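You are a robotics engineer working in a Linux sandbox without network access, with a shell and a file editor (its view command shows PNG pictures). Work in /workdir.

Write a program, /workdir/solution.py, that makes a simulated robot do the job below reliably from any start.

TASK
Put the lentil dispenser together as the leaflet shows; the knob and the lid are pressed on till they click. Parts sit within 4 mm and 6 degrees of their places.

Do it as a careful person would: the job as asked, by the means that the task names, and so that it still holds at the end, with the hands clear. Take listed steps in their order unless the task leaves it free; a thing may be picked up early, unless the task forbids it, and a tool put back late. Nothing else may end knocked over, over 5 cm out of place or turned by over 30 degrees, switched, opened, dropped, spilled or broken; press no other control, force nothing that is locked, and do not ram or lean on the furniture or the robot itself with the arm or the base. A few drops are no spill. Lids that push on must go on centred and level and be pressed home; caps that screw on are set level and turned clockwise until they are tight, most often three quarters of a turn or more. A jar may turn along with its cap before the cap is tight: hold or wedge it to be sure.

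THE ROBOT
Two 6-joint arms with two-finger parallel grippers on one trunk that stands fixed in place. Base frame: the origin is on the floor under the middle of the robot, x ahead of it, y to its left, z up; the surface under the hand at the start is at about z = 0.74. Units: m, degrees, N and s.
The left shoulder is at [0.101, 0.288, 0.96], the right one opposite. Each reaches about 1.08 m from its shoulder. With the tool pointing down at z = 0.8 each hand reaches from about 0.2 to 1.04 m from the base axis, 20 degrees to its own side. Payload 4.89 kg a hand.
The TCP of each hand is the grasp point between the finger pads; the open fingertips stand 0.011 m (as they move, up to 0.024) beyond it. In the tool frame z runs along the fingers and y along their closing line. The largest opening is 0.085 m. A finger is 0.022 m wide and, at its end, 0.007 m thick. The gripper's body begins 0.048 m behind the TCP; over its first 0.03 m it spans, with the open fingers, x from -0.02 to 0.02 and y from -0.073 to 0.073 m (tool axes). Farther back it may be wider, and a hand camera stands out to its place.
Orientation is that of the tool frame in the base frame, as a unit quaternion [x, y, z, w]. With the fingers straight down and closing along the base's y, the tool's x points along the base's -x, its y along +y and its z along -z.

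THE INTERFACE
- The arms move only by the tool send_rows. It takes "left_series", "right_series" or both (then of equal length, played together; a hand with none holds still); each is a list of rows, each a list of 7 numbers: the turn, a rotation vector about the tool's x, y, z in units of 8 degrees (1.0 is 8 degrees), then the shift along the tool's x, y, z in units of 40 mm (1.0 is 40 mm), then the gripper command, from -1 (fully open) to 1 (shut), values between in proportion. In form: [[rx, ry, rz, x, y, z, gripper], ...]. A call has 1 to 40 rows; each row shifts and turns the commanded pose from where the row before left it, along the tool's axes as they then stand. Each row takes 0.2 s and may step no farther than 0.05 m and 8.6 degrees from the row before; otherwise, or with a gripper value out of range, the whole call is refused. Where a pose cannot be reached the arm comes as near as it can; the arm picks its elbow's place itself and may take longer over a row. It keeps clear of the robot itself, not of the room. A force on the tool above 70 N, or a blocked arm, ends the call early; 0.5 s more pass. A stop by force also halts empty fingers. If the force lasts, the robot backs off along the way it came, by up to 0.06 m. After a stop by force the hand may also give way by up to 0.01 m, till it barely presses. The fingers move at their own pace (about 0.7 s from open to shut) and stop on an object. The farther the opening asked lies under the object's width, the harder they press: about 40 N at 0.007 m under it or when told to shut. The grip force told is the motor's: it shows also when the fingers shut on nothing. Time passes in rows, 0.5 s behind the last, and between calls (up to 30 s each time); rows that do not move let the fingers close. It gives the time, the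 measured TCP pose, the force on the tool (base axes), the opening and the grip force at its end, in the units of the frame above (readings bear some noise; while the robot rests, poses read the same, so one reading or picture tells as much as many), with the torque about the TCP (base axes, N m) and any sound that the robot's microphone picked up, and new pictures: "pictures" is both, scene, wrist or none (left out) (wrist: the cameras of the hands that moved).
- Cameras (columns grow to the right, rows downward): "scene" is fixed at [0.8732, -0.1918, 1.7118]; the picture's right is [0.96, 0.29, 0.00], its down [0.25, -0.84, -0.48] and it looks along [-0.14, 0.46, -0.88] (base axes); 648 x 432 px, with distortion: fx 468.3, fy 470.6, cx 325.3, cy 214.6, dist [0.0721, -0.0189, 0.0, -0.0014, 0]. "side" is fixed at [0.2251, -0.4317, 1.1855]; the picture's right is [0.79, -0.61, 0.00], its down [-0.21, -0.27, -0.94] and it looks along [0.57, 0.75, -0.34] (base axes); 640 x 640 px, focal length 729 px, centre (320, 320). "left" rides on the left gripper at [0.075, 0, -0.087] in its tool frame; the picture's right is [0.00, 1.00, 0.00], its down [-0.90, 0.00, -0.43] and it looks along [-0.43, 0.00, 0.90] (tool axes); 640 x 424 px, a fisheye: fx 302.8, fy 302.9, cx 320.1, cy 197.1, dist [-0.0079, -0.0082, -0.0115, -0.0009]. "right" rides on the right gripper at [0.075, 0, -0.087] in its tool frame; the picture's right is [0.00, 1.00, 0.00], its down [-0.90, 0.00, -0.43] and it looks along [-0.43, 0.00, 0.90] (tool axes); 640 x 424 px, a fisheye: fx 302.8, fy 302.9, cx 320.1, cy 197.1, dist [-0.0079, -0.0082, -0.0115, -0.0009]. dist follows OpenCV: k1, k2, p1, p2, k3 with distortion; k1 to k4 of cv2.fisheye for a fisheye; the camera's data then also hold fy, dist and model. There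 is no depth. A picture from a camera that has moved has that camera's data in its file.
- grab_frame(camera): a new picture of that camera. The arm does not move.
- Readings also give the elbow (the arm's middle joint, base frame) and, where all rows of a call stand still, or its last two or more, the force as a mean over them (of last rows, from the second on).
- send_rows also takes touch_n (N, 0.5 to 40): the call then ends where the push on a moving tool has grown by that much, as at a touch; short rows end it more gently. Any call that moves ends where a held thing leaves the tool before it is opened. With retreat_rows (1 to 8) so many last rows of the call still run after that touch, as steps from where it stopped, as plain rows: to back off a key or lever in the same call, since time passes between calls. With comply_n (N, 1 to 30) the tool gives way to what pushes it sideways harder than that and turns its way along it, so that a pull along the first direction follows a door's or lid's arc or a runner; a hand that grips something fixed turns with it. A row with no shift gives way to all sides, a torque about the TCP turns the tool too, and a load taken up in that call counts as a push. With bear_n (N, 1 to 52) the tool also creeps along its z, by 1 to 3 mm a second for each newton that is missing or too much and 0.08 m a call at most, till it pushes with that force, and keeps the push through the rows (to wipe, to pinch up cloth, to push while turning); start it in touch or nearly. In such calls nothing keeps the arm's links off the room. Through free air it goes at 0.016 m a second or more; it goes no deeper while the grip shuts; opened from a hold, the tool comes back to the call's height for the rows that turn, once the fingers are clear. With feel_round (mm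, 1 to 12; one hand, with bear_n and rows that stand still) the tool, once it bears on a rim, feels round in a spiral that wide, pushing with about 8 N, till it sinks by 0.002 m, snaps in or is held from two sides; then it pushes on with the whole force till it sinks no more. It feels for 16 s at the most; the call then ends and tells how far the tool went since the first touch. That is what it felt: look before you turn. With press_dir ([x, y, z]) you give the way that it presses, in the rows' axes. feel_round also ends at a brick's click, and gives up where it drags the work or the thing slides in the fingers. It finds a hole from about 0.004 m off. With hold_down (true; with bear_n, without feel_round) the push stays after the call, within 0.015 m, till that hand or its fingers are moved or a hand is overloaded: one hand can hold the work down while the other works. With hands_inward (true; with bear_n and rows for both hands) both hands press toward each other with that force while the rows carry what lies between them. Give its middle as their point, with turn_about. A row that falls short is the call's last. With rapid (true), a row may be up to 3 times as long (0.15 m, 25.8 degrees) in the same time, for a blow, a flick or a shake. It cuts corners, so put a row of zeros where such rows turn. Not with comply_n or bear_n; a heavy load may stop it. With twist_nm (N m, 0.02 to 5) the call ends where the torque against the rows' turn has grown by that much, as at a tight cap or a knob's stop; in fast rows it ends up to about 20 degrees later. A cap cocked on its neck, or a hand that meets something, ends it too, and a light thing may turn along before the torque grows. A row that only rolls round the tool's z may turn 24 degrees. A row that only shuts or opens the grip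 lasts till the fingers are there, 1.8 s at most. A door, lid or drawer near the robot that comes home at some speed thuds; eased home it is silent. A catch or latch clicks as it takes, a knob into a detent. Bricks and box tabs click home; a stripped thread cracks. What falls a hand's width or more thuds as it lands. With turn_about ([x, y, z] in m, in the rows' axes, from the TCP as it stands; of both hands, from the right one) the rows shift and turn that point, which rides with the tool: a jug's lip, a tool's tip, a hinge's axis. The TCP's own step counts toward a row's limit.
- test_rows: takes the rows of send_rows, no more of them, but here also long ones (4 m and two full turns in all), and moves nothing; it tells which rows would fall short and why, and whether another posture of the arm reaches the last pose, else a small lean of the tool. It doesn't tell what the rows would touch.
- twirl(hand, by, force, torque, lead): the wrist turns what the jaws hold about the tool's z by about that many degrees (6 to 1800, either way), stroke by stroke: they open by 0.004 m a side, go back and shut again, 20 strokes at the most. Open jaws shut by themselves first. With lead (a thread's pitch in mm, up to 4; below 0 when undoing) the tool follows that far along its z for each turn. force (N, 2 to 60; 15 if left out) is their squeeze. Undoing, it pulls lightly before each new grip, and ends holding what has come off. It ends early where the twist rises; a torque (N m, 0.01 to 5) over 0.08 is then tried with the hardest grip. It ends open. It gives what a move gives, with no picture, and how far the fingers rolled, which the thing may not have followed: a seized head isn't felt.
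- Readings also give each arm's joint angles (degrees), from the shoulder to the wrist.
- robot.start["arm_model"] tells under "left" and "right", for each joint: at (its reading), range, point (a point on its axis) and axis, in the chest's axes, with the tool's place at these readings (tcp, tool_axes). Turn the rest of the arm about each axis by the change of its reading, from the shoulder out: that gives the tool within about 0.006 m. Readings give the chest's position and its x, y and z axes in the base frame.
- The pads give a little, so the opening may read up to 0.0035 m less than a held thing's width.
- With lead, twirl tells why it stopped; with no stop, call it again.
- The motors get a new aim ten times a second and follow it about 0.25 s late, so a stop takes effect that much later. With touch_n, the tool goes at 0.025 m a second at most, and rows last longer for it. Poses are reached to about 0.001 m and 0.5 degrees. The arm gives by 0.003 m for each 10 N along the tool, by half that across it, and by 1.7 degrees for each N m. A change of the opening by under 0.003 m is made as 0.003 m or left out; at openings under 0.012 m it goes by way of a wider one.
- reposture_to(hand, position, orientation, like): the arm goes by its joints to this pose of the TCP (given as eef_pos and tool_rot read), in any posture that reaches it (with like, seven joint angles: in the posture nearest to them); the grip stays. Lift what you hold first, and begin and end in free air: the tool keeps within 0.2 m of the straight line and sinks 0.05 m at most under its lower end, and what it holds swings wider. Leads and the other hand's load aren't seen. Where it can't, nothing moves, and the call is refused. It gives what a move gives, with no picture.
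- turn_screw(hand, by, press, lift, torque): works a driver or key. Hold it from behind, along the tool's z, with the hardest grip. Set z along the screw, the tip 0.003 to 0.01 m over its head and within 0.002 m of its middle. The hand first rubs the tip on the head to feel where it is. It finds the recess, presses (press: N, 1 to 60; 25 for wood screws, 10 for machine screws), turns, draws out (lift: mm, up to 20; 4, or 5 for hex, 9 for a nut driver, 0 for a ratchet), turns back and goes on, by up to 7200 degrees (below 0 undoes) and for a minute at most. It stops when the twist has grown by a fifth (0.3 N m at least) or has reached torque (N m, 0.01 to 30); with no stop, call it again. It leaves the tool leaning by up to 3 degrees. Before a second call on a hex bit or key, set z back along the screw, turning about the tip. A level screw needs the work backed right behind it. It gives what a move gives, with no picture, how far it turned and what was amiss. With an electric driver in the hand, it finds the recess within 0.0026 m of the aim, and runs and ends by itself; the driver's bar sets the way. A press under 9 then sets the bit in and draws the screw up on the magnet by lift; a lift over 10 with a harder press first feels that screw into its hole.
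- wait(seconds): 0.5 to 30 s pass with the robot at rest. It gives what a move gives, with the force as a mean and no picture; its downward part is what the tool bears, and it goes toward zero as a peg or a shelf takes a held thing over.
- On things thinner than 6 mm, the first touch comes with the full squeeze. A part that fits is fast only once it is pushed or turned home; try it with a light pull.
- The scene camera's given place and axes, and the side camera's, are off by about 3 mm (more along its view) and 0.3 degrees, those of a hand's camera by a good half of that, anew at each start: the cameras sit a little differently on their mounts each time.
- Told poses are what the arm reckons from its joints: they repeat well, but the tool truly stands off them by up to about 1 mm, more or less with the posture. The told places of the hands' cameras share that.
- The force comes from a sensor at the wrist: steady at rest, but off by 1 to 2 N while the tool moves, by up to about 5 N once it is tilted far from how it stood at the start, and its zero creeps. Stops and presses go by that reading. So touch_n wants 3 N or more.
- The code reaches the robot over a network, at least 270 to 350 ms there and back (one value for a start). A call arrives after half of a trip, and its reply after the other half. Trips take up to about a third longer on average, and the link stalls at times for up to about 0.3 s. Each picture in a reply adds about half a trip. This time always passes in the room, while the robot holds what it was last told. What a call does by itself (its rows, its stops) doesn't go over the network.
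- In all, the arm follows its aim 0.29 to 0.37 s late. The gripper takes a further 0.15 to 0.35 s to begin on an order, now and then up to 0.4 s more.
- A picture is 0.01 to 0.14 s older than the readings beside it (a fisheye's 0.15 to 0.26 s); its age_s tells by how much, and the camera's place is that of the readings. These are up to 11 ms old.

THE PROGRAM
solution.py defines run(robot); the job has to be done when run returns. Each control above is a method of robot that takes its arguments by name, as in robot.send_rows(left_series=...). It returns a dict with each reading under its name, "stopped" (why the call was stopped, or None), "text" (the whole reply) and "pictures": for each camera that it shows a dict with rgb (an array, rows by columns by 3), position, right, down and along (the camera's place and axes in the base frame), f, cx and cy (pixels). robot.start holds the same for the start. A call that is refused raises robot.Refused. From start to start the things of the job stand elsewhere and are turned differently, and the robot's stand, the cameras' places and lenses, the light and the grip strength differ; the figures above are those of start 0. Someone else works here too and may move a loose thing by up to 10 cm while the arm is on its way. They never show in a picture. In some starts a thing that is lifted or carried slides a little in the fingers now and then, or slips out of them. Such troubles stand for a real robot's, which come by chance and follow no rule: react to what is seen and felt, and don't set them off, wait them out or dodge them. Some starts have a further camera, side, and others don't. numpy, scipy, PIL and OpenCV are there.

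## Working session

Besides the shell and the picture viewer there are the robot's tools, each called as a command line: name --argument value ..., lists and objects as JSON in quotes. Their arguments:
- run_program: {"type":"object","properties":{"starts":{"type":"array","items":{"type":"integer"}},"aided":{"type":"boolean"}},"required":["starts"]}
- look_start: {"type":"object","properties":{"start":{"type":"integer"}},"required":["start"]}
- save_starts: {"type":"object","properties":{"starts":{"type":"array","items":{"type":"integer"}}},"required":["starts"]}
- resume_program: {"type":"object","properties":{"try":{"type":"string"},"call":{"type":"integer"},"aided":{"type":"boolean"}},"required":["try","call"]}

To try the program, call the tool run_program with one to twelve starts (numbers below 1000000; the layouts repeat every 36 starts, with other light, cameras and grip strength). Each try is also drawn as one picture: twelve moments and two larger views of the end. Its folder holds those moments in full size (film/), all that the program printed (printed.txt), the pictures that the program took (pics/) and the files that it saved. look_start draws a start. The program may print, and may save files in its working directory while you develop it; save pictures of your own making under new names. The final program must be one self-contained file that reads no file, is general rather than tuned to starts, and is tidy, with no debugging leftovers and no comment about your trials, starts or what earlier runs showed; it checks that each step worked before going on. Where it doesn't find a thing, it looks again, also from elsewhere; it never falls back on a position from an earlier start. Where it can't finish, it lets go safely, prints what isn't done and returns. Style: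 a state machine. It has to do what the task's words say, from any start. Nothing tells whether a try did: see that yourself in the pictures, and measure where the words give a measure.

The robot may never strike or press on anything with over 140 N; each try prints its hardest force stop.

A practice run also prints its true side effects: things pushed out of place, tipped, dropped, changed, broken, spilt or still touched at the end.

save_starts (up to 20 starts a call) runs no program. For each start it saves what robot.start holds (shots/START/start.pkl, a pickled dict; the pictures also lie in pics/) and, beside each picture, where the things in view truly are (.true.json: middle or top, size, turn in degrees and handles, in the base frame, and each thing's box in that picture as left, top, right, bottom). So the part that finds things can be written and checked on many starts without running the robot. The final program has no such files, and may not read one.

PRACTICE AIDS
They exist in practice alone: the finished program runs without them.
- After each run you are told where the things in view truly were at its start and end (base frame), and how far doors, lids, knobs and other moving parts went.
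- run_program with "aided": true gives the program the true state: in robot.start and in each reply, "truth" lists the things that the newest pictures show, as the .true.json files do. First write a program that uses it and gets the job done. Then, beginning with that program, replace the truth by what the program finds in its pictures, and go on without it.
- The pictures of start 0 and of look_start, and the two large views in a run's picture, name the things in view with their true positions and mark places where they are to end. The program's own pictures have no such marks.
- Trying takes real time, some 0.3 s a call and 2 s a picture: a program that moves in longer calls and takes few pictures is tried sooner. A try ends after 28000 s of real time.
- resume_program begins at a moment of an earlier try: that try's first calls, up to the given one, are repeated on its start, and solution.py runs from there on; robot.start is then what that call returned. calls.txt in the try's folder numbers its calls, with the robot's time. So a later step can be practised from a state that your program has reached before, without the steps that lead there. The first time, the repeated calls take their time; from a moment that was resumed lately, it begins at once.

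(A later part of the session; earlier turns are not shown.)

```bash
cd /workdir; cat src/c_arm.py src/d_vision.py
```

```text
# -------------------------------------------------------------------- arms

DOWN = pose(rotation=np.diag([-1.0, 1.0, -1.0]))
UPPER_ARM, FOREARM = 0.425, 0.392


class Trouble(Exception):
    """A step did not come off; the text says what was seen or felt."""


class Dropped(Trouble):
    pass


def tool_pose(position, yaw, lean=0.0):
    """The tool pointing down, its camera looking toward the heading yaw, its tip leaning on that way."""
    return pose(position) @ turn(Z, yaw) @ turn(Y, -lean) @ DOWN


def between(A, B, shares, laps=0):
    """Tool poses on the straight way from A to B, with lean and yaw changing evenly."""
    leans, yaws = [], []
    for T in (A, B):
        lean = align(-Z, T[:3, 2])
        leans.append(Rotation.from_matrix(lean[:3, :3]).as_rotvec())
        yaws.append(heading((lean.T @ T @ DOWN)[:3, 0]))
    s = np.asarray(shares)[:, None]
    yaw = yaws[0] + s * (wrapped(yaws[1] - yaws[0]) + 360 * laps)
    rotations = Rotation.from_rotvec((1 - s) * leans[0] + s * leans[1]) * Rotation.from_rotvec(np.radians(yaw) * Z)
    poses = np.tile(np.eye(4), (len(s), 1, 1))
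    poses[:, :3, :3] = rotations.as_matrix() @ DOWN[:3, :3]
    poses[:, :3, 3] = (1 - s) * A[:3, 3] + s * B[:3, 3]
    return poses


def strides(A, B, step, degrees, laps=0):
    """How many strides of at most this length and turn the way from A to B takes."""
    way = between(A, B, np.linspace(0, 1, 9), laps)
    turned = 8 * max(angle(a, b) for a, b in zip(way, way[1:]))
    return max(distance(A, B) / step, turned / degrees)


def line(A, B, step, degrees=5.0, laps=0):
    count = max(1, int(np.ceil(strides(A, B, step, degrees, laps))))
    return between(A, B, np.arange(1, count + 1) / count, laps)


def glide(A, B, step=0.04, laps=0):
    """Poses for the rows from A to B, starting and ending gently so that corners are not cut."""
    needed = strides(A, B, step, 8.0, laps)
    for count in range(1, 200):
        paces = np.minimum(1, 0.35 * np.minimum(np.arange(count) + 1, count - np.arange(count)))
        if paces.sum() >= needed:
            return between(A, B, np.cumsum(paces) / paces.sum(), laps)


@dataclass
class Posture:
    """What an arm needs for a batch of tool poses."""
    slack: np.ndarray           # reach to spare in m, below zero out of reach or beyond a joint's range
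    roll: np.ndarray            # the last joint's angle
    knuckles: np.ndarray        # the middles of the wrist joints and of the forearm


class Arm:
    def __init__(self, robot, side):
        self.robot, self.side = robot, side
        self.sign = 1 if side == 'left' else -1
        self.base = np.array([0.06, 0.42 * self.sign, 0.96])
        self.rest = tool_pose((0.5, 0.6 if side == 'left' else -0.3, 1.05), 0)
        self.mount = np.zeros(3)        # how the camera sits off its told place
        self.clicked = False
        self.read(robot.start)
        self.aim, self.opening = self.tool, OPEN

    def read(self, reply):
        def reading(name):
            return reply.get(f'{self.side}_{name}')

        self.tool = pose(reading('eef_pos'), Rotation.from_quat(reading('tool_rot')).as_matrix())
        self.gap = reading('finger_gap')
        mean = reading('mean force')
        self.force = np.array(reading('contact_force') if mean is None else mean, float)

    def posture(self, tools):
        """Inverse kinematics with the elbow up."""
        tools = np.reshape(tools, (-1, 4, 4))
        x, z = tools[:, :3, 0], tools[:, :3, 2]
        wrist = tools[:, :3, 3] - 0.242 * z
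        reach = wrist - self.base
        pan = np.arctan2(reach[:, 1], reach[:, 0]) + self.sign * np.arcsin(0.134 / np.maximum(norm(reach[:, :2]), 0.2))
        ahead = np.c_[np.cos(pan), np.sin(pan), np.zeros_like(pan)]
        across = np.cross(Z, ahead)
        link = unit(np.cross(z, across))
        inner = wrist - 0.1 * link
        span = np.hypot(dot(inner - self.base, ahead), inner[:, 2] - self.base[2])
        roll = np.degrees(np.arctan2(dot(np.cross(-link, x), z), dot(-link, x)))
        fine = (np.abs(roll) < 170) & (np.abs(dot(z, across)) < 0.85) & (z[:, 2] < 0.05) & (span > 0.25)
        slack = np.where(fine, UPPER_ARM + FOREARM - 0.008 - span, -1.0)
        forearm = inner + self.sign * 0.134 * across
        return Posture(slack, roll, np.stack([wrist, inner, forearm], axis=1))

    def rows(self, poses):
        rows, last = [], self.aim
        for T in poses:
            twist = twist_between(last, T)
            rows.append([*(np.degrees(twist[3:]) / 8), *(twist[:3] / 0.04), 1 - 2 * self.opening / OPEN])
            last = T
        return np.clip(rows, -4, 4).tolist()

    def note(self, reply, poses, free):
        """Takes in a reply and keeps the commanded pose in step with the robot's."""
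        self.read(reply)
        self.aim = poses[-1]
        if reply['stopped'] or free and (distance(self.aim, self.tool) > 3 * MM or angle(self.aim, self.tool) > 1.5):
            self.aim = self.tool
        elif free:
            self.aim = twisted(self.aim, 0.4 * twist_between(self.aim, self.tool))

    def follow(self, poses, free=True, **options):
        """Goes through the poses, a row each; tells whether a touch ended the way."""
        for first in range(0, len(poses), 40):
            last = first + 40 >= len(poses)
            reply = send({self: poses[first:first + 40]}, free and last, **options)
            if reply['stopped']:
                return True
        return False

    def reach(self, goal):
        """Goes straight to a pose, and makes up for what the joints fall short of it."""
        self.follow([*glide(self.aim, goal, 0.02), goal])
        for _ in range(3):
            if distance(self.tool, goal) > 0.5 * MM or angle(self.tool, goal) > 0.4:
                self.follow([goal @ inverse(self.tool) @ self.aim] * 2, free=False)
        if distance(self.tool, goal) > 3 * MM:
            raise Trouble(f'the {self.side} hand fell short of its aim')

    def feel(self, step, touch_n):
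        """Goes by this step unless it meets something first; tells whether it did."""
        return self.follow(line(self.aim, moved(self.aim, step), 5 * MM), free=False, touch_n=touch_n)

    def steady_force(self):
        self.follow([self.aim] * 3, free=False)
        return self.force

    def set_gap(self, opening):
        self.opening = float(np.clip(opening, 0, OPEN))
        self.follow([self.aim] * 2, free=False)

    def look(self):
        return View(self.robot.grab_frame(camera=self.side)['pictures'][self.side], self)


def send(ways, free, **options):
    """One call of send_rows for the given arms' poses; raises where it ends other than by a sought touch."""
    robot = next(iter(ways)).robot
    reply = robot.send_rows(**{f'{arm.side}_series': arm.rows(poses) for arm, poses in ways.items()}, **options)
    for arm, poses in ways.items():
        arm.note(reply, poses, free)
        arm.clicked |= bool(re.search('heard:.*(snap|click)', reply['text']))
    why = reply['stopped']
    if why and 'left the tool' in why:
        raise Dropped('the part left the fingers')
    if why and 'as was asked' not in why:
        raise Trouble(f'the arm was stopped: {why}')
    return reply


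# ------------------------------------------------------------------ vision

TABLE_Z, BOARD_Z = 0.74, 0.756
BOARD_SIZE = np.array([0.30, 0.77])
CAMERA = pose((0.075, 0, -0.0875), turn(Y, -25.49)[:3, :3] @ turn(Z, 90)[:3, :3])     # in the tool frame


class View:
    """A picture with its camera's place and, for a hand camera, the hand as it then stood."""

    def __init__(self, picture, arm=None):
        self.picture, self.arm = picture, arm
        axes = np.array([picture['right'], picture['down'], picture['along']], float).T
        self.told = pose(picture['position'], Rotation.from_matrix(axes).as_matrix())
        self.image = cv2.GaussianBlur(picture['rgb'].astype(np.float32), (0, 0), 0.7)
        self.tool = self.told @ inverse(CAMERA)
        self.hands = [(gripper_at(arm.gap)[2], self.tool)] if arm else []
        self.floor = 0.25 * float(np.percentile(self.image[::4, ::4], 75))      # contrast is judged above this

    @property
    def camera(self):
        return self.told @ shift(*self.arm.mount) if self.arm else self.told

    def pixels(self, q):
        """Where points given in the camera's frame show."""
        picture = self.picture
        k = picture.get('dist', np.zeros(5))
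        off_axis = np.maximum(norm(q[..., :2]), 1e-9)
        t = np.arctan2(off_axis, q[..., 2])
        if picture.get('model') == 'fisheye':
            r = np.where(t < 1.08, t * (1 + t ** 2 * (k[0] + t ** 2 * (k[1] + t ** 2 * (k[2] + t ** 2 * k[3])))), 9)
        else:
            r = np.tan(np.minimum(t, 0.9))
            r = r * (1 + r ** 2 * (k[0] + r ** 2 * k[1]))
        focal = (picture['f'], picture.get('fy', picture['f']))
        return q[..., :2] * (r / off_axis)[..., None] * focal + (picture['cx'], picture['cy'])

    def project(self, points):
        return self.pixels(apply(inverse(self.camera), points))

    def framed(self, pixels, border=5):
        height, width = self.image.shape[:2]
        return ((pixels > border) & (pixels < (width - border, height - border))).all(-1)

    def sample(self, pixels, image=None):
        pixels = pixels.astype(np.float32)
        return cv2.remap(self.image if image is None else image, pixels[..., 0], pixels[..., 1], cv2.INTER_LINEAR)

    def rays(self, step):
        """The directions, in the frame of a hand's camera, of every step-th pixel."""
        height, width = self.image.shape[:2]
        middle = (self.picture['cx'], self.picture['cy'])
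        grid = np.stack(np.meshgrid(np.arange(step // 2, width, step), np.arange(step // 2, height, step)), -1) - middle
        angles = np.linspace(0, 1.07, 200)
        radii = self.pixels(np.c_[np.sin(angles), 0 * angles, np.cos(angles)])[:, 0] - middle[0]
        t = np.interp(norm(grid), radii, angles)[..., None]
        return np.concatenate([unit(grid) * np.sin(t), np.cos(t)], -1)

    @cached_property
    def open(self):
        """A mask that is zero where the hand's own fingers show."""
        if self.arm is None:
            return np.ones(self.image.shape[:2], np.float32)
        rays, eye = self.rays(4), CAMERA @ shift(*self.arm.mount)
        covered = self.hands[0][0].hides(eye[:3, 3], apply(eye, rays.reshape(-1, 3))).reshape(rays.shape[:2])
        mask = cv2.resize(np.float32(~covered), self.image.shape[1::-1], interpolation=cv2.INTER_NEAREST)
        return cv2.erode(mask, np.ones((15, 15), np.uint8))

    def shows(self, point):
        pixel = self.project(point[None, None])
        return bool(self.framed(pixel, 20).all() and self.sample(pixel, self.open).all())

    def plan(self, corner, size, cell, height):
        """The picture as seen from above on a level plane (rows along x), and where that is valid."""
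        x, y = np.meshgrid(*(c + cell * np.arange(n) for c, n in zip(corner, size)), indexing='ij')
        pixels = self.project(np.stack([x, y, np.full_like(x, height)], -1))
        return self.sample(pixels), self.sample(pixels, self.open) * self.framed(pixels)


def best_views(views, point):
    """The nearest views of a point, all from one hand, since the two arms do not quite agree."""
    near = sorted((view for view in views if view.shows(point)), key=lambda view: norm(view.camera[:3, 3] - point))
    return [view for view in near if view.arm is near[0].arm][:3]


def warmth(rgb):
    return (rgb[..., 0] - rgb[..., 2]) / (rgb[..., 0] + rgb[..., 2] + 12)


def find_board(views):
    """The board's pose, as the rectangle that is warmer in colour than what lies round it, and by how much."""
    corner, cell, size = np.array([0.3, -0.6]), 5 * MM, (200, 360)
    inner = np.round(BOARD_SIZE / cell).astype(int) // 2 * 2 + 1
    contrast, weight = 0, 1e-6
    for view in views:
        rgb, valid = view.plan(corner, size, cell, BOARD_Z)
        layers = np.dstack([warmth(rgb) * valid, valid])
        core, whole, wide = (cv2.boxFilter(layers, -1, tuple(inner[::-1] + extra), normalize=False,
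                                           borderType=cv2.BORDER_CONSTANT) for extra in (-10, 0, 10))
        rim, surround = whole - core, wide - whole
        seen = np.minimum(rim[..., 1], surround[..., 1])
        contrast += seen * (rim[..., 0] / (rim[..., 1] + 1) - surround[..., 0] / (surround[..., 1] + 1))
        weight += seen
    score = contrast / (weight + 1000)
    best = np.unravel_index(score.argmax(), size)
    return shift(*(corner + cell * np.array(best)), BOARD_Z), float(score[best])


@dataclass(eq=False)
class Thing:
    name: str
    shape: Shape
    pose: np.ndarray = None     # None while it is not known where it is
    seated: bool = False

    def at(self, T):
        return Thing(self.name, self.shape, T)

    @property
    def centre(self):
        return apply(self.pose, self.shape.mesh.centre)

    @property
    def blocks(self):
        return self.shape.blocks.at(self.pose)


@dataclass
class Trace:
    """Points on the edges of a thing that should show in a view, in the thing's frame."""
    thing: Thing
    view: View
    points: np.ndarray
    directions: np.ndarray
    inward: np.ndarray          # +1 or -1 on the outline, by the side that the thing is on; else 0
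    trust: np.ndarray           # how surely an edge shows there


GUESSES = np.vstack([np.zeros(6), 3.4 * qmc.Halton(6, scramble=False).random(61)[1:] - 1.7])


class Fit:
    """The motion that pulls some things, as one body, onto the edges that some views show.

    slop is how far they may be off, along and about the axes of frame; others are the things that may hide them.
    """

    def __init__(self, things, slop, views, others=(), frame=None):
        self.things, self.slop, self.views, self.others = [copy(thing) for thing in things], slop, views, others
        self.frame = pose(things[0].centre) if frame is None else frame
        self.twist = np.zeros(6)
        self.retrace()

    @property
    def motion(self):
        return twisted(self.frame, self.twist) @ inverse(self.frame)

    @property
    def pose(self):
        return self.motion @ self.things[0].pose

    def retrace(self):
        self.traces = [trace for trace in starmap(self.trace, product(self.things, self.views)) if trace]

    def trace(self, thing, view):
        T, mesh, eye = self.motion @ thing.pose, thing.shape.mesh, view.camera[:3, 3]
        own_eye = apply(inverse(T), eye)
        pixel = norm(own_eye - mesh.centre) / view.picture['f']
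        if not view.framed(view.project(apply(T, mesh.corners))).any():
            return None
        points, directions = mesh.contour(own_eye, max(3 * pixel, mesh.radius / 25))
        across = np.cross(unit(points - own_eye), directions)
        world = apply(T, points)
        shown = (norm(across) > 0.3) & view.framed(view.project(world), 8)
        covers = [(other.shape.mesh, self.motion @ other.pose) for other in self.things if other is not thing]
        for cover, place in covers + [(other.shape.mesh, other.pose) for other in self.others] + view.hands:
            to_cover, to_own = apply(place, cover.centre) - eye, apply(T, mesh.centre) - eye
            apart = np.radians(angle_between(to_cover, to_own))
            if apart < 1.2 * (cover.radius / norm(to_cover) + mesh.radius / norm(to_own)):
                shown[shown] = ~cover.hides(apply(inverse(place), eye), apply(inverse(place), world[shown]))
        if shown.sum() < 12:
            return None
        points, across = points[shown], unit(across[shown])
        sides = [mesh.depth(own_eye, points + side * 1.5 * pixel * across) < 9 for side in (1, -1)]
        inward = sides[0].astype(int) - sides[1]
        trust = np.where(inward != 0, 1.0, (sides[0] & sides[1]) * (0.0 if thing.shape.tone == 'dark' else 0.4))
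        return Trace(thing, view, points, directions[shown], inward, trust)

    def measure(self, trace, radius):
        """How far off, in pixels, the nearest fitting edge lies at each point, and how plain it is.

        Also gives the points, and how many pixels each goes across its edge for a shift along x, y and z.
        """
        view, T = trace.view, self.motion @ trace.thing.pose
        points, along, camera = apply(T, trace.points), trace.directions @ T[:3, :3].T, view.camera
        across = unit(np.cross(points - camera[:3, 3], along))
        pixels, ahead, aside = view.project(np.stack([points, points + 1e-5 * along, points + 1e-5 * across]))
        tangent = unit(ahead - pixels)
        normal = tangent[:, ::-1] * (1, -1)
        gain = dot(aside - pixels, normal) / 1e-5
        normal *= np.sign(gain)[:, None]
        steps = 0.5 * np.arange(-int(2 * radius) - 3, int(2 * radius) + 4)
        comb = pixels[:, None] + steps[:, None] * normal[:, None]
        strands = [view.sample(comb + k * tangent[:, None]) for k in (-1.5, 0, 1.5)]
        profile = sum(strands) / 3
        rise = (profile[:, 4:] - profile[:, :-4])
        level = profile[:, 2:-2].mean(2) + view.floor
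        strength = norm(rise) / level
        lengthwise = norm(strands[2] - strands[0])[:, 2:-2] / level
        if trace.thing.shape.tone == 'dark':
            strength = strength * (rise.sum(2) * trace.inward[:, None] <= 0)
        before, here, after = strength[:, :-2], strength[:, 1:-1], strength[:, 2:]
        plain = np.clip((here - 0.8 * lengthwise[:, 1:-1]) / 0.16, 0, 1.5) * ((here >= before) & (here > after))
        at = np.arange(len(points)), (plain * np.exp(-1.2 * (steps[3:-3] / radius) ** 2)).argmax(1)
        peak = 0.5 * (before - after)[at] / np.minimum((before - 2 * here + after)[at], -1e-6)
        offset = steps[3:-3][at[1]] + 0.5 * np.clip(peak, -0.5, 0.5)
        return offset, np.minimum(plain[at], 1), points, across * np.abs(gain)[:, None]

    def refine(self, radii):
        """A step of weighted least squares for each radius, in pixels, within which edges are looked for."""
        for radius in radii:
            frame = twisted(self.frame, self.twist)
            matrix, pull = np.diag(self.slop ** -2), -self.twist / self.slop ** 2
            for trace in self.traces:
                offset, plain, points, gain = self.measure(trace, radius)
                weight = 0.5 * np.sqrt(plain * (0.15 + trace.trust)) / (1 + (offset / (0.3 * radius + 0.2)) ** 2)
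                rows = np.c_[gain @ frame[:3, :3], np.cross(points - frame[:3, 3], gain) @ frame[:3, :3]]
                rows = rows * weight[:, None]
                matrix, pull = matrix + rows.T @ rows, pull + rows.T @ (offset * weight)
            self.twist = self.twist + np.linalg.solve(matrix, pull)

    def settle(self, tries=1):
        """Refines so many guesses from within the slop, and goes on with the best."""
        results = []
        for guess in GUESSES[:tries]:
            self.twist = guess * self.slop
            self.refine((6, 4, 3, 2.5, 2))
            results.append((self.score() - 0.002 * norm(self.twist / self.slop) ** 2, self.twist))
        self.twist = max(results, key=lambda result: result[0])[1]
        self.retrace()
        self.refine((3, 2, 2, 1.5))
        return self

    def tally(self):
        """How many of the edge points in sight the pictures bear out, and how many there are."""
        found, expected = 0.0, 0.0
        for trace in self.traces:
            offset, plain, _, _ = self.measure(trace, 2)
            found += trace.trust @ (plain * np.exp(-0.5 * (offset / 1.1) ** 4))
            expected += trace.trust.sum()
        return found, expected

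    def score(self):
        found, expected = self.tally()
        return found / (expected + 6)

    def evidence(self):
        """For comparing poses of one thing: unlike the score, it does not favour those that show few edges."""
        found, expected = self.tally()
        return found - 0.3 * expected


def aim_camera(arm, views):
    """Finds how the camera sits on its mount from the open finger pads in its pictures; tells how well that fits."""
    arm.mount, own = np.zeros(3), [copy(view) for view in views]
    for view in own:
        view.told, view.hands = CAMERA, []
    fit = Fit([Thing('pads', PADS, np.eye(4))], spread(1.8, 1.8, 3, 0.01, 0.01, 0.01), own).settle(60)
    arm.mount = -fit.twist[:3] @ CAMERA[:3, :3]
    return fit


BINS = 8                        # directions of edges
TONES = ('dark', 'red', 'pale')


def features(view, board):
    """For each pixel: how plainly a level edge of each heading runs there, how well it has each tone, and 1."""
    image = view.image
    gx, gy = (cv2.Sobel(image, -1, *order) / 4 for order in ((1, 0), (0, 1)))
    xx, yy, xy = dot(gx, gx), dot(gy, gy), dot(gx, gy)
    slant = 0.5 * np.arctan2(2 * xy, xx - yy)[..., None]
    strength = np.sqrt(np.hypot(2 * xy, xx - yy)) / (image.mean(2) + view.floor)
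    rays = view.rays(1) @ view.camera[:3, :3].T
    tangent = np.cos(slant) * np.gradient(rays, axis=0) - np.sin(slant) * np.gradient(rays, axis=1)
    plane = np.cross(rays, tangent)
    course = np.arctan2(plane[..., 0], -plane[..., 1])
    plain = np.clip((strength - 0.05) / 0.2, 0, 1)
    layers = [cv2.dilate(np.float32(plain * np.cos(course - np.pi * k / BINS) ** 12), np.ones((3, 3), np.uint8))
              for k in range(BINS)]
    layers = [cv2.GaussianBlur(layer - 0.5 * sum(layers) / BINS, (0, 0), 1.0) for layer in layers]
    rgb, valid = view.plan(board[:2, 3] - BOARD_SIZE / 2, (30, 77), 0.01, BOARD_Z)
    wood = rgb[valid > 0] if (valid > 0).sum() > 50 else image.reshape(-1, 3)
    red, green, blue = np.moveaxis(image / np.median(wood[warmth(wood) >= np.median(warmth(wood))], axis=0), -1, 0)
    tones = ((0.5 - red) / 0.2, (red - 1.6 * green) / 0.12, (blue - 1.15) / 0.3)
    return np.float32(np.dstack([*layers, *np.clip(tones, 0, 1), 1 + 0 * red]) * view.open[..., None])


class Chart:
    """What some views agree on, level by level above the table: the ground on which parts are searched for."""
    CELL, LEVEL = 2.5 * MM, 4 * MM

    def __init__(self, views, board):
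        self.views, self.maps = views, [features(view, board) for view in views]
        self.corner, self.size = board[:2, 3] - (0.27, 0.6), (270, 500)
        self.levels = {}

    def level(self, index):
        if index not in self.levels:
            x, y = np.meshgrid(*(c + self.CELL * (5 * np.arange(n // 5) + 2) for c, n in zip(self.corner, self.size)),
                               indexing='ij')
            points = np.stack([x, y, np.full_like(x, TABLE_Z + self.LEVEL * index)], -1)
            total = 0
            for view, layers in zip(self.views, self.maps):
                pixels, reach = view.project(points), norm(points - view.camera[:3, 3])
                inside = cv2.erode(np.float32(view.framed(pixels)), np.ones((3, 3), np.uint8))
                pixels, weight = (cv2.resize(np.float32(a), self.size[::-1]) for a in (pixels, inside * (0.3 / reach) ** 4))
                total = total + view.sample(pixels, layers) * weight[..., None]
            self.levels[index] = np.ascontiguousarray(np.moveaxis(total[..., :-1] / (total[..., -1:] + 0.25), -1, 0))
        return self.levels[index]

    def marks(self, shape, T):
        """The marks that a shape in the pose T leaves on the chart: points, their layers and their weights."""
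        mesh = shape.mesh
        eye = apply(inverse(T), apply(T, mesh.centre) + 2 * Z)
        points, directions = mesh.contour(eye, mesh.radius / 7)
        directions = directions @ T[:3, :3].T
        level = np.abs(directions[:, 2]) < 0.7
        if shape.tone == 'dark':
            across = unit(np.cross(points - eye, directions @ T[:3, :3])) * 4 * MM
            level &= np.maximum(mesh.depth(eye, points + across), mesh.depth(eye, points - across)) > 9
        points, courses = apply(T, points[level]), np.arctan2(directions[level, 1], directions[level, 0])
        spots = apply(T, mesh.centre) + mesh.radius * np.array(list(product(*[np.linspace(-0.8, 0.8, 8)] * 2, [0])))
        depth = mesh.depth(eye, apply(inverse(T), spots))
        top = apply(T, eye)
        spots = (top + (spots - top) * depth[:, None])[depth < 9]
        return points, courses, spots if shape.tone in TONES + ('clear',) else spots[:0]

    def search(self, shape, rest, height, region, lean=np.eye(4), count=3):
        """The best (score, pose) of a shape that rests so, turned any way and then leant, in a region (low, high)."""
        points, courses, spots = self.marks(shape, rest)
        tone = BINS + TONES.index(shape.tone if shape.tone in TONES else 'pale')
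        turns = rest @ shape.turns @ inverse(rest)
        period = 360 / sum(turns[:, 2, 2] > 0.999)
        step = np.degrees(4 * MM / norm(points[:, :2]).max())
        yaws = [0.0] if period < 20 else np.arange(0, period, period / np.ceil(period / step))
        margin = int(shape.mesh.radius / self.CELL) + 12
        low, high = (np.clip(((edge - self.corner) / self.CELL).astype(int), margin, np.array(self.size) - margin)
                     for edge in region)
        if (high <= low).any():
            return []
        best, poses = np.full(high - low, -1, np.float32), []
        which = np.zeros(high - low, int)
        for yaw in yaws:
            T = lean @ turn(Z, yaw)
            T = shift(z=height - apply(T @ rest, shape.mesh.corners)[:, 2].min()) @ T
            poses.append(T @ rest)
            layers = np.round((courses + np.radians(yaw)) / np.pi * BINS).astype(int) % BINS
            score = self.gather(apply(T, points), layers, low, high)
            if len(spots):
                score = score * (0.3 + 0.7 * self.gather(apply(T, spots), np.full(len(spots), tone), low, high))
            which[score > best] = len(poses) - 1
            best = np.maximum(best, score)
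        found = []
        for _ in range(count):
            i, j = np.unravel_index(best.argmax(), best.shape)
            found.append((float(best[i, j]), shift(*(self.corner + self.CELL * (low + (i, j)))) @ poses[which[i, j]]))
            best[max(0, i - 6):i + 7, max(0, j - 6):j + 7] = -1
        return found

    def gather(self, points, layers, low, high):
        total = np.zeros(high - low, np.float32)
        cells = np.round(points[:, :2] / self.CELL).astype(int)
        levels = np.round((points[:, 2] - TABLE_Z) / self.LEVEL).astype(int)
        for (i, j), level, layer in zip(cells, levels, layers):
            total += self.level(level)[layer, low[0] + i:high[0] + i, low[1] + j:high[1] + j]
        return total / len(points)
```

```bash
cd /workdir; cat src/e_world.py
```

```text
# ------------------------------------------------------ the room and its things

SURE, LIKELY = 0.5, 0.36        # scores of a fit
LOOSE = spread(4, 4, 4, 5, 5, 5)


def lowest(thing):
    corners = apply(thing.pose, thing.shape.mesh.corners)
    return corners[corners[:, 2].argmin()]


def top_side(thing):
    """The direction, in the base frame, of that side of a part which comes nearest to lying up."""
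    ups = (thing.pose @ thing.shape.turns)[:, :3, :3] @ unit(np.array(thing.shape.ups)).T
    return max(np.moveaxis(ups, 1, 2).reshape(-1, 3), key=lambda up: up[2])


def lies_flat(thing):
    return angle_between(top_side(thing), Z) < 1


def tipped(thing, tilt, level):
    """The thing turned about its middle and set down on this level."""
    thing = thing.at(pose(thing.centre) @ tilt @ pose(-thing.centre) @ thing.pose)
    return thing.at(moved(thing.pose, Z * (level - lowest(thing)[2])))


def fit_resting(thing, views, others, doubt=3.0, tries=8):
    """Fits a part that lies flat on something or leans from its lowest point; doubt is in mm."""
    if lies_flat(thing):
        return Fit([thing], spread(doubt, doubt, 0.7, 0.05, 0.05, doubt), views, others).settle(tries)
    return Fit([thing], spread(doubt, doubt, 1, 3, 3, doubt), views, others, pose(lowest(thing))).settle(2 * tries)


def nearest_like(thing, target):
    """Of the poses in which a part looks the same, the one that is nearest to the target."""
    return min(thing.pose @ thing.shape.turns, key=lambda T: angle(T, target))


def misfit(thing, target):
    """How far a part is from a pose, in m and degrees; a round part may be turned about its axis."""
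    T, centre = nearest_like(thing, target), thing.shape.mesh.centre
    round_part = thing.name in ('cup', 'wheel', 'knob')
    return (float(norm(apply(T, centre) - apply(target, centre))),
            angle_between(T[:3, 2], target[:3, 2]) if round_part else angle(T, target))


def doubles(thing):
    """The thing, and the same in the poses that it could be mistaken in."""
    twins = [thing.at(thing.pose @ T) for T in thing.shape.doubles]
    if lies_flat(thing):
        twins = [tipped(twin, align(top_side(twin), Z), lowest(thing)[2]) for twin in twins]
    return [thing, *twins]


def likeliest(fits):
    """Of the fits of a thing's doubles; the first has the benefit of the doubt."""
    return max(fits, key=lambda fit: fit.evidence() + 5 * (fit is fits[0]))


class World:
    def __init__(self, board):
        self.board = Thing('board', BOARD, board)
        self.leaflet = Thing('leaflet', LEAFLET, board @ shift(0.17, 0, TABLE_Z - BOARD_Z))
        self.parts = {name: Thing(name, SHAPES[name.split()[-1]]) for name in ('foot', *SEATS)}
        self.leaflet_doubt = 0.06
        self.cloths = Blocks([], [])
        self.sway = np.eye(4)       # how the head stands off upright, in the foot's frame
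        self.last_seen = {}

    @property
    def foot(self):
        return self.parts['foot']

    def known(self, without=()):
        return [thing for thing in self.parts.values() if thing.pose is not None and thing not in without]

    def missing(self):
        return [thing for thing in self.parts.values() if thing.pose is None and not thing.seated]

    def dispenser(self):
        return [thing for thing in self.known() if thing.seated]

    def seat(self, thing):
        return self.parts[SEATS[thing.name].carrier].pose @ SEATS[thing.name].place

    def upright(self, thing):
        """A part's pose in the dispenser when that stands straight."""
        seat = SEATS.get(thing.name)
        return self.upright(self.parts[seat.carrier]) @ seat.place if seat else thing.pose

    def swayed(self, thing, sway):
        """A part's pose in the dispenser when the head stands off upright by this motion."""
        T = self.upright(thing)
        if thing.name in HEAD:
            return self.foot.pose @ sway @ inverse(self.foot.pose) @ T
        return T @ align(Z, apply(sway, 98 * MM * Z) - 14 * MM * Z) if thing.shape is SHAPES['post'] else T

    def arrange(self):
        """Brings the seated parts in line with the foot's pose and the sway."""
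        for part in self.parts.values():
            if part.seated:
                part.pose = self.swayed(part, self.sway)

    def swing(self, sway):
        """How far the top of the dispenser goes from the present sway to another."""
        return apply(sway - self.sway, 0.23 * Z)

    def stands_straight(self):
        return norm(self.swing(np.eye(4))) < 4 * MM and angle(self.sway, np.eye(4)) < 2.5

    def measure_dispenser(self, views, doubt):
        """Fits the seated parts to the views, for each way that they may lean; tells whether they are seen.

        doubt is in mm. Once the knob weighs on the head, that and the foot are also fitted each by itself.
        """
        parts, top_heavy = self.dispenser(), self.parts['knob'].seated
        base, head = parts[:3], [part for part in parts if part.name in HEAD]
        sways = [self.sway] + [T for T in starmap(leaning, LEANS) if head and norm(self.swing(T)) > 3 * MM]
        slop = spread(doubt, doubt, doubt / 2, 0.1, 0.1, doubt / 2)
        fits = [Fit([part.at(self.swayed(part, sway)) for part in parts], slop, views, self.covers(parts))
                for sway in sways]
        scores = [fit.settle(int(4 * doubt)).score() for fit in fits]
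        best = int(np.argmax([scores[0] + (0.02 if top_heavy else 0.1), *scores[1:]]))
        if scores[best] < LIKELY:
            return False
        self.foot.pose, self.sway = fits[best].pose, sways[best]
        self.arrange()
        if top_heavy:
            hinge = self.foot.pose @ self.sway @ shift(z=98 * MM)
            bridge = Fit(head, spread(1, 1.5, 0.5, 1.5, 0.3, 0.7), views, self.covers(head), hinge).settle(12).pose
            slop = spread(0.3, 1.5, 0.3, 0.05, 0.05, 0.3)
            self.foot.pose = Fit(base, slop, views, self.covers(base), self.foot.pose).settle(8).pose
            self.sway = inverse(self.foot.pose) @ bridge @ inverse(SEATS['bridge'].place)
            self.arrange()
        return True

    def lose(self, thing):
        """Notes that a part is not where it was thought to be; what sits on the foot goes with it."""
        self.last_seen[thing.name] = thing.at(thing.pose)
        for part in self.dispenser() if thing is self.foot else ():
            part.pose = None
        thing.pose, thing.seated = None, False

    def covers(self, without=()):
        return [self.board, *self.known(without)]

    def furniture(self):
        """The table and the board come first among its blocks."""
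        table = block(600, 1500, -756, -16, x=120).at(self.board.pose)
        walls = (block(100, 2400, -756, 1000, x=400) + block(2000, 100, -756, 1000, y=690)).at(self.board.pose)
        leaflet = self.leaflet.blocks.grown((0, self.leaflet_doubt, 0, 0))
        return table + self.board.blocks + walls + leaflet + self.cloths

    def obstacles(self, without=()):
        return sum((thing.blocks for thing in self.known(without)), self.furniture())

    def overhang(self, points):
        """How far each point lies beyond the board's edges, along x and along y."""
        return np.abs(apply(inverse(self.board.pose), points)[..., :2]) - BOARD_SIZE / 2

    def measure_furniture(self, scene, views):
        self.board.pose = Fit([self.board], spread(8, 8, 0.1, 0.01, 0.01, 0.5), views).settle(16).pose
        sheet = self.board.pose @ shift(0.175, 0, TABLE_Z - BOARD_Z)
        y, z = np.meshgrid(np.arange(-0.34, 0.34, 2 * MM), np.arange(0.03, 0.28, 2 * MM))
        pixels = scene.project(apply(sheet @ SHEET_LEAN, np.stack([0 * y, y, z], -1)))
        grey = np.log(scene.sample(pixels).mean(2) + scene.floor)
        paper = np.percentile(grey, 75, axis=0)
        printed = np.minimum((cv2.dilate(grey, np.ones((9, 9))) - grey > 0.3).mean(0), 0.15)
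        sides = np.r_[-np.ones(6), np.ones(6), np.zeros(198), np.ones(6), -np.ones(6)]
        evidence = np.convolve(paper, sides, 'valid') + 0.2 * np.convolve(printed, np.ones(len(sides)), 'valid')
        middle = y[0, evidence.argmax() + len(sides) // 2]
        rough = Fit([self.leaflet.at(sheet @ shift(y=middle))], spread(5, 5, 2, 0.2, 1, 1), [scene]).settle(16)
        fine = Fit([self.leaflet.at(rough.pose)], spread(7, 14, 1, 0.1, 0.5, 0.5), views).settle(60)
        best = max(rough, fine, key=Fit.score)
        if best.score() > LIKELY:
            self.leaflet.pose, self.leaflet_doubt = best.pose, 5 * MM

    def mark_cloth(self, chart):
        """Takes a large red-checked patch beside the board for a heap of cloth."""
        red = np.uint8(chart.level(6)[BINS + TONES.index('red')] > 0.03)
        patches = cv2.findContours(cv2.morphologyEx(red, cv2.MORPH_CLOSE, np.ones((15, 15))),
                                   cv2.RETR_EXTERNAL, cv2.CHAIN_APPROX_NONE)[0]
        for patch in patches:
            (x, y), (width, depth), yaw = cv2.minAreaRect(np.float32(patch[:, 0, ::-1]))
            place = shift(*(chart.corner + chart.CELL * np.array([x, y])), TABLE_Z) @ turn(Z, yaw)
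            width, depth = width * chart.CELL / MM, depth * chart.CELL / MM
            if min(width, depth) > 60 and self.overhang(place[:3, 3])[1] > 0:
                self.cloths += block(width, depth, 0, 50, min(width, depth) / 3).at(place)

    def guesses(self, thing, chart, usual):
        """Poses in which the chart may show a part: upright on the board if usual, else any way and anywhere."""
        shape, middle, half = thing.shape, self.board.pose[:2, 3], BOARD_SIZE / 2
        rests = [shape.resting(up) for up in shape.ups]
        if usual:
            found = chart.search(shape, rests[0], BOARD_Z, (middle - half - 0.02, middle + half + 0.02))
            return [T for _, T in found] + [self.board.pose @ T for T in HOLDERS if shape is SHAPES['post']]
        found = []
        for rest, level in product(rests, (TABLE_Z, TABLE_Z + 8 * MM, BOARD_Z, BOARD_Z + 14 * MM)):
            found += chart.search(shape, rest, level, (middle - half - 0.2, middle + half + 0.2), count=2)
        for out, lean in product((X, -X, Y, -Y), (20, 35)):
            edge, strip = middle + out[:2] * (half + 0.01), np.where(out[:2], 0.03, half + 0.03)
            found += chart.search(shape, rests[0], TABLE_Z, (edge - strip, edge + strip), turn(np.cross(Z, out), lean), 2)
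        found.sort(key=lambda guess: -guess[0])
        return [T for _, T in found if self.vacant(thing.at(T))][:10]

    def vacant(self, thing):
        """Whether no part that has been found, nor the leaflet, stands in a thing's place."""
        solids = sum((other.blocks for other in self.known()), self.leaflet.blocks)
        return (solids.room(apply(thing.pose, thing.shape.points)) > -4.5 * MM
                and solids.room(thing.blocks.frames[:, :3, 3]) > -2 * MM)

    def find(self, chart):
        """Looks for the missing parts, and takes the surest finds first."""
        finds = []
        for usual, needed in ((True, SURE), (False, LIKELY)):
            for thing in self.missing():
                for guess in map(thing.at, self.guesses(thing, chart, usual)):
                    views = best_views(chart.views, guess.centre)
                    fit = likeliest([Fit([twin], LOOSE, views, self.covers()).settle() for twin in doubles(guess)])
                    finds.append((fit.score(), thing, fit.pose, views))
            for score, thing, T, views in sorted(finds, key=lambda find: -find[0]):
                if score > needed and thing.pose is None and self.vacant(thing.at(T)):
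                    thing.pose = self.rest(thing.at(T), views).pose

    def rest(self, thing, views):
        """The fit of a part in the way of resting that suits both the views and what lies under it."""
        level, others = align(top_side(thing), Z), self.covers([self.parts[thing.name]])
        flat = tipped(thing, level, BOARD_Z)
        points = apply(flat.pose, thing.shape.points)
        base = points[points[:, 2] < points[:, 2].min() + 3 * MM]
        beyond = self.overhang(base)
        borne = np.float32(base[beyond.max(1) < MM, :2] / MM)
        ways = []
        if len(borne) and cv2.pointPolygonTest(cv2.convexHull(borne), tuple(flat.centre[:2] / MM), True) > -3:
            ways.append(flat)
        if beyond.max(1).min() > -4 * MM:
            ways.append(tipped(thing, level, TABLE_Z))
        for axis in np.flatnonzero((beyond.max(0) > 0) & (beyond.min(0) < 0)):
            out = np.eye(3)[axis] * np.sign(flat.centre - self.board.pose[:3, 3])
            ways += [tipped(flat, turn(np.cross(Z, out), lean), TABLE_Z) for lean in (8, 18, 27, 36)]
        free = Fit([thing], LOOSE, views, others).settle(4)
        best = max((fit_resting(way, views, others) for way in ways), default=free,
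                   key=lambda fit: fit.score() + 0.05 * lies_flat(fit.things[0]))
        raised = lowest(thing.at(free.pose))[2] > BOARD_Z + 7 * MM or angle_between(top_side(thing.at(free.pose)), Z) > 10
        return free if raised and free.score() > best.score() + 0.08 else best
```

```bash
cd /workdir; cat src/f_plan.py
```

```text
# ---------------------------------------------------------------- planning

def clearance(arm, tool, gap, obstacles, load=None):
    """The room that the hand at this pose and opening, its wrist and its load's points have."""
    points = gripper_at(gap)[1]
    points = apply(tool, points if load is None else np.vstack([points, load]))
    return min(obstacles.room(points), obstacles.room(arm.posture(tool).knuckles[0], 0.1) - 0.065)


def route(arm, start, goal, gap, obstacles, load=None):
    """The legs (from, to, laps of yaw) of the lowest clear way between two tool poses, or None."""
    at_ends = [clearance(arm, T, gap, obstacles, load) - MM for T in (start, goal)]
    rolls = arm.posture([start, goal]).roll

    def clear(leg):
        poses = line(*leg[:2], 15 * MM, laps=leg[2])
        posture = arm.posture([leg[0], *poses])
        if posture.slack[1:].min() < -4 * MM or np.abs(np.diff(posture.roll)).max() > 90:
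            return False
        for T in poses[np.argsort(np.arange(len(poses)) % 4, kind='stable')]:
            wanted = min(15 * MM, *(room + 0.15 * max(0.0, distance(T, end) - 0.04) if room > 0
                                    else room for room, end in zip(at_ends, (start, goal))))
            if clearance(arm, T, gap, obstacles, load) < wanted:
                return False
        return True

    def via(T, height, pull):
        inward = unit((arm.base - T[:3, 3]) * (1, 1, 0))
        return moved(T, Z * max(0.0, height - T[2, 3]) + inward * pull)

    lowest = min(start[2, 3], goal[2, 3])
    for rise, pulls in sorted(product(np.arange(0, 0.4, 0.03), product((0, 0.04, 0.15), repeat=2)),
                              key=lambda option: option[0] + 2 * sum(option[1])):
        a, b = via(start, lowest + rise, pulls[0]), via(goal, lowest + rise, pulls[1])
        laps = (0, -1, 1) if abs(rolls[0] - rolls[1]) > 90 else (0,)
        across = next((leg for leg in ((a, b, k) for k in laps) if clear(leg)), None)
        if across:
            ends = [leg for leg in ((start, a, 0), (b, goal, 0)) if distance(*leg[:2]) > 0]
            if all(map(clear, ends)):
                return [leg for leg in ((start, a, 0), across, (b, goal, 0)) if leg is across or distance(*leg[:2]) > 0]
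    return None


BACK_OFF = 70 * MM              # from where a hand looks before it closes in
HOVER = 12 * MM                 # how far before its seat's rim a part waits


@dataclass(eq=False)
class Grasp:
    tool: np.ndarray            # in the part's frame
    width: float
    cost: float

    @property
    def openings(self):
        return [min(OPEN, self.width + extra * MM) for extra in (24, 14, 8)]


@lru_cache(maxsize=None)
def grasps(shape):
    """All ways to take a part, but for those that its likeness when turned gives."""
    found = []
    for pinch in shape.pinches:
        level = align(Y, pinch.line) if abs(pinch.line[2]) > 0.5 else turn(Z, heading(pinch.line) - 90)
        for tilt, depth, flip in product(range(0, 360, 15), pinch.depths, (0, 180)):
            width = pinch.width * MM
            tool = pose(np.multiply(pinch.point, MM)) @ level @ turn(Y, tilt) @ turn(Z, flip)
            grasp = Grasp(tool @ shift(z=depth * MM - tip_reach(width)), width,
                          pinch.cost + 0.3 * pinch.depths.index(depth))
            points = gripper_at(grasp.openings[-1])[1]
            if all(shape.blocks.room(apply(grasp.tool @ shift(z=-back * MM), points)) > 1.5 * MM
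                   for back in (0, 8, 16, 28, 44)):
                found.append(grasp)
    return found


@dataclass
class Hold:
    """How a hand holds a part at one place."""
    cost: float
    turn: np.ndarray            # which of the part's like poses the grasp refers to
    tool: np.ndarray
    opening: float


class Station:
    """The holds that an arm can have on a part in a given pose.

    entry is the shift to where the part comes from or goes; closing, if given, is the line that the fingers close on.
    """

    def __init__(self, arm, thing, obstacles, entry=30 * MM * Z, best_lean=0.0, closing=None):
        self.arm, self.thing, self.obstacles, self.entry, self.best_lean = arm, thing, obstacles, entry, best_lean
        self.upstanding = Blocks(obstacles.frames[2:], obstacles.sizes[2:])
        self.grasps, self.holds = grasps(thing.shape), {}
        self.tools = thing.pose @ thing.shape.turns @ np.array([grasp.tool for grasp in self.grasps])[:, None]
        postures = [arm.posture(T) for T in (self.tools, self.tools @ shift(z=-BACK_OFF), pose(entry) @ self.tools)]
        slack = np.min([posture.slack for posture in postures], axis=0).reshape(self.tools.shape[:2])
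        lean = np.degrees(np.arccos(np.clip(-self.tools[..., 2, 2], -1, 1)))
        askew = np.degrees(np.abs(self.tools[..., 2, 1]))
        costs = (((lean - best_lean) / 20) ** 2 + (askew / 15) ** 2 + (postures[0].roll.reshape(lean.shape) / 150) ** 4
                 + np.clip(1 - slack / 0.025, 0, 1))
        lined_up = closing is None or np.abs(self.tools[..., :3, 1] @ closing) > 0.99
        self.costs = np.where((slack > 6 * MM) & lined_up, costs, np.inf)

    def hold(self, index):
        """The best hold with that grasp, or None."""
        if index not in self.holds:
            best = None
            for k in np.argsort(self.costs[index]):
                if self.costs[index, k] >= (best.cost if best else np.inf):
                    break
                fit = self.opening(self.grasps[index], self.tools[index, k])
                if fit and (best is None or self.costs[index, k] + fit[0] < best.cost):
                    best = Hold(self.costs[index, k] + fit[0], self.thing.shape.turns[k], self.tools[index, k], fit[1])
            self.holds[index] = best
        return self.holds[index]

    def hardship(self, easy=4.0, hopeless=12.0):
        """By how much its best hold costs more than an easy one."""
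        bounds, best = self.costs.min(1) + [grasp.cost for grasp in self.grasps], hopeless
        for index in np.argsort(bounds):
            if best <= max(easy, bounds[index]):
                break
            hold = self.hold(index)
            best = min(best, hold.cost) if hold else best
        return max(0.0, best - easy)

    def opening(self, grasp, tool):
        """A cost for how tight it gets round the hand, and the best opening for it; None if there is no room."""
        shut = [tool, moved(tool, self.entry / 2), moved(tool, self.entry)]
        if any(clearance(self.arm, T, grasp.width, self.obstacles) < 1.2 * MM for T in shut):
            return None
        options = []
        for rank, opening in enumerate(grasp.openings):
            way = [tool @ shift(z=-back) for back in (0, 0.015, 0.04, BACK_OFF)]
            if all(clearance(self.arm, T, opening, self.obstacles) > 1.2 * MM for T in way):
                room = min(clearance(self.arm, T, opening, self.upstanding) for T in way)
                options.append((0.4 * rank + 3 * max(0.0, 1 - room / (8 * MM)), opening))
                if room > 8 * MM:
                    break
        return min(options, default=None)


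@dataclass
class Move:
    """Taking a part from one place to another."""
    arm: Arm
    name: str
    grasp: Grasp
    pick: Hold
    put: Hold
    goal: np.ndarray
    cost: float
    final: bool = False         # whether the goal is the part's place in the dispenser


def transfer(start, end, final=False):
    """The best move between two stations of one arm, or None."""
    bounds = start.costs.min(1) + end.costs.min(1) + [grasp.cost for grasp in start.grasps]
    best = None
    for index in np.argsort(bounds):
        if bounds[index] >= (best.cost - 0.5 if best else np.inf):
            break
        pick = start.hold(index)
        put = pick and end.hold(index)
        if put:
            cost = start.grasps[index].cost + pick.cost + put.cost
            if best is None or cost < best.cost:
                best = Move(start.arm, start.thing.name, start.grasps[index], pick, put, end.thing.pose, cost, final)
    return best


def cheapest(moves):
    return min(filter(None, moves), key=lambda move: move.cost, default=None)


def viewpoint(arm, target, reach, yaw, obstacles):
    """A clear tool pose, turned about so, from which the camera sees the target from that far; or None."""
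    options = product((0, 20, -20, 40, -40, 60, -60, 90, -90), (0, 12, 24, 36, 48))
    for more, lean in sorted(options, key=lambda option: abs(option[0]) + 1.2 * option[1]):
        T = tool_pose((0, 0, 0), yaw + more, lean)
        T = moved(T, target - apply(T @ CAMERA @ turn(X, 8), Z * reach))
        if arm.posture(T).slack[0] > 5 * MM and clearance(arm, T, OPEN, obstacles) > 0.02:
            return T
    return None


@dataclass
class Steadying:
    """How the left hand holds a seated part from above: the TCP's height on it, the yaws that it may have, the gaps."""
    name: str
    height: float
    yaws: tuple
    width: float
    opening: float

    def tool(self, arm, place):
        poses = [place @ tool_pose((0, 0, self.height), yaw) for yaw in self.yaws]
        return poses[0] if abs(arm.posture(poses[0]).roll[0]) < 160 else poses[1]


BY_HOUSING = Steadying('housing', 43 * MM, (-90, 90), 56 * MM, OPEN)
BY_HANDLE = Steadying('lid', 13 * MM + tip_reach(24 * MM), (0, 180), 24 * MM, 54 * MM)


def hand_blocks(tool, gap):
    return gripper_at(gap)[0].at(tool)


class Planner:
    def __init__(self, world, left, right):
        self.world, self.left, self.right = world, left, right

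    def seat_station(self, thing, carrier, obstacles):
        """The station at a part's seat on a carrier in this pose."""
        seat = SEATS[thing.name]
        entry = -carrier[:3, :3] @ seat.way * (seat.travel * MM + HOVER)
        seated = thing.at(carrier @ seat.place)
        if thing.name == 'knob':
            obstacles += hand_blocks(BY_HOUSING.tool(self.left, carrier), BY_HOUSING.width).grown(4 * MM)
            return Station(self.right, seated, obstacles, entry, best_lean=60)
        return Station(self.left, seated, obstacles, entry, closing=carrier[:3, 1] if thing.name == 'lid' else None)

    def next_move(self, thing):
        """The move that brings a part nearer to its place; where other parts are in the way, one of theirs."""
        plan = self.foot_move if thing.name == 'foot' else self.part_move
        move = plan(thing)
        loose = [other for other in self.world.known([thing]) if not other.seated]
        for other in sorted(loose, key=lambda other: norm(other.centre - thing.centre))[:4] if move is None else ():
            where, other.pose = other.pose, None
            freed = plan(thing)
            other.pose = where
            if freed:
                kept_free = drum(110, 0, 20).at(pose(thing.centre)) + drum(110, 0, 20).at(pose(freed.goal[:3, 3]))
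                move = self.to_spot(other, other.shape.ups[0], self.world.obstacles([other]), kept_free)
            if move:
                break
        return move

    def part_move(self, thing):
        """The move to a part's seat, or else to a free spot from where the way is easier."""
        obstacles = self.world.obstacles([thing])
        seat = self.seat_station(thing, self.world.parts[SEATS[thing.name].carrier].pose, obstacles)
        direct = transfer(Station(seat.arm, thing, obstacles, best_lean=seat.best_lean / 2), seat, final=True)
        if direct and direct.cost < 4:
            return direct
        move = self.to_spot(thing, thing.shape.ups[0], obstacles, onward=seat)
        if direct and not (move and move.cost < direct.cost):
            return direct
        if move or angle_between(thing.pose[:3, :3] @ thing.shape.ups[0], Z) < 50:
            return move
        sides = sorted(thing.shape.ups[1:], key=lambda up: -up[2])
        return next(filter(None, (self.to_spot(thing, up, obstacles) for up in sides)), None)

    def to_spot(self, thing, up, obstacles, kept_free=Blocks([], []), onward=None):
        """The best move to a free spot, to lie with that side up; its cost is mostly that of going onward."""
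        starts, moves = [Station(arm, thing, obstacles) for arm in (self.left, self.right)], []
        for spot in self.free_spots(thing, up, obstacles + kept_free):
            ends = {start.arm: Station(start.arm, spot, obstacles) for start in starts}
            move = cheapest(transfer(start, ends[start.arm]) for start in starts)
            if move and onward:
                second = transfer(ends[onward.arm], onward)
                move.cost = 0.3 * move.cost + 1 + second.cost if second else np.inf
            if move and move.cost < np.inf:
                moves.append(move)
            if len(moves) >= 6:
                break
        return cheapest(moves)

    def free_spots(self, thing, up, obstacles):
        """A part laid, turned various ways, on the roomiest spots of the board that both arms reach well."""
        board, rest = self.world.board.pose, thing.shape.resting(up)
        radius = norm(apply(rest, thing.shape.mesh.corners)[:, :2]).max()
        xs, ys = (np.arange(radius + 0.02 - half, half - radius - 0.02, 0.01) for half in BOARD_SIZE / 2)
        points = apply(board, np.array(list(product(xs, ys, [0.01]))))
        room = obstacles.gaps(points, slice(2, None)).min(0) - radius
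        far = np.maximum(*(norm((points - arm.base)[:, :2]) for arm in (self.left, self.right)))
        merit = np.where(room > 0.01, np.minimum(room, 0.07) - 0.3 * np.maximum(far - 0.85, 0), -np.inf)
        turns = rest @ thing.shape.turns @ inverse(rest)
        for _ in range(6):
            point = points[merit.argmax()]
            if merit.max() == -np.inf:
                return
            merit[norm(points - point) < 0.06] = -np.inf
            for yaw in range(0, 360 // sum(turns[:, 2, 2] > 0.999), 45):
                yield thing.at(shift(*point[:2], BOARD_Z) @ turn(Z, yaw) @ rest)

    def foot_move(self, foot):
        """The move to the nearest pose of the foot in which the hands can do all steps; if it stays, without grasp."""
        obstacles = self.world.obstacles([foot])
        start = Station(self.left, foot, obstacles)
        steps = 0.02 * np.arange(-8, 9)
        options = sorted(product(steps, steps, range(-90, 90, 10)),
                         key=lambda option: np.hypot(option[0], option[1]) / 0.05 + abs(option[2]) / 30)

        def moves():
            for x, y, yaw in options:
                place = self.facing(moved(foot.pose @ turn(Z, yaw), (x, y, 0)))
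                if self.within_reach(place) and x == y == yaw == 0:
                    yield Move(self.left, foot.name, None, None, None, place, 0.0, True)
                elif self.within_reach(place) and self.fits(foot.at(place), obstacles):
                    yield transfer(start, Station(self.left, foot.at(place), obstacles), final=True)

        tried = []
        for move in islice(filter(None, moves()), 25):
            tried.append((self.hardship(move.goal), move))
            if tried[-1][0] == 0:
                break
        return min(tried, key=lambda trial: trial[0], default=(0, None))[1]

    def facing(self, foot):
        """The foot's pose, told so that the knob's side is the one toward the right arm."""
        return foot if foot[:3, 1] @ (foot[:3, 3] - self.right.base) > 0 else foot @ turn(Z, 180)

    def within_reach(self, place):
        knob = place @ tool_pose((0, -0.03, 0.131), 90, 60)
        lids = [place @ shift(z=0.286), place @ leaning(0, 5) @ shift(z=0.216)]
        return (self.right.posture(knob).slack[0] > 0.018
                and self.left.posture([BY_HANDLE.tool(self.left, lid) for lid in lids]).slack.min() > 0.01)

    def fits(self, foot, obstacles):
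        points = apply(foot.pose, foot.shape.points)
        return self.world.overhang(points).max() < -5 * MM and obstacles.gaps(points, slice(2, None)).min() > 10 * MM

    def hardship(self, place):
        """How awkward it is, with the foot there, to take the parts near it and to put all parts in; 0 if easy."""
        parts = {name: thing.at(thing.pose) for name, thing in self.world.parts.items()}
        parts['foot'].pose, total = place, 0.0
        for name, seat in SEATS.items():
            thing, carrier = parts[name], parts[seat.carrier].pose
            others = [other.blocks for other in parts.values() if other is not thing and other.pose is not None]
            obstacles = sum(others, self.world.furniture())
            station = self.seat_station(thing, carrier, obstacles)
            total += 3 * station.hardship()
            if thing.pose is not None and distance(thing.pose, place) < 0.2:
                total += min(Station(arm, thing, obstacles).hardship() for arm in {station.arm, self.left})
            thing.pose = carrier @ seat.place
        return total
```

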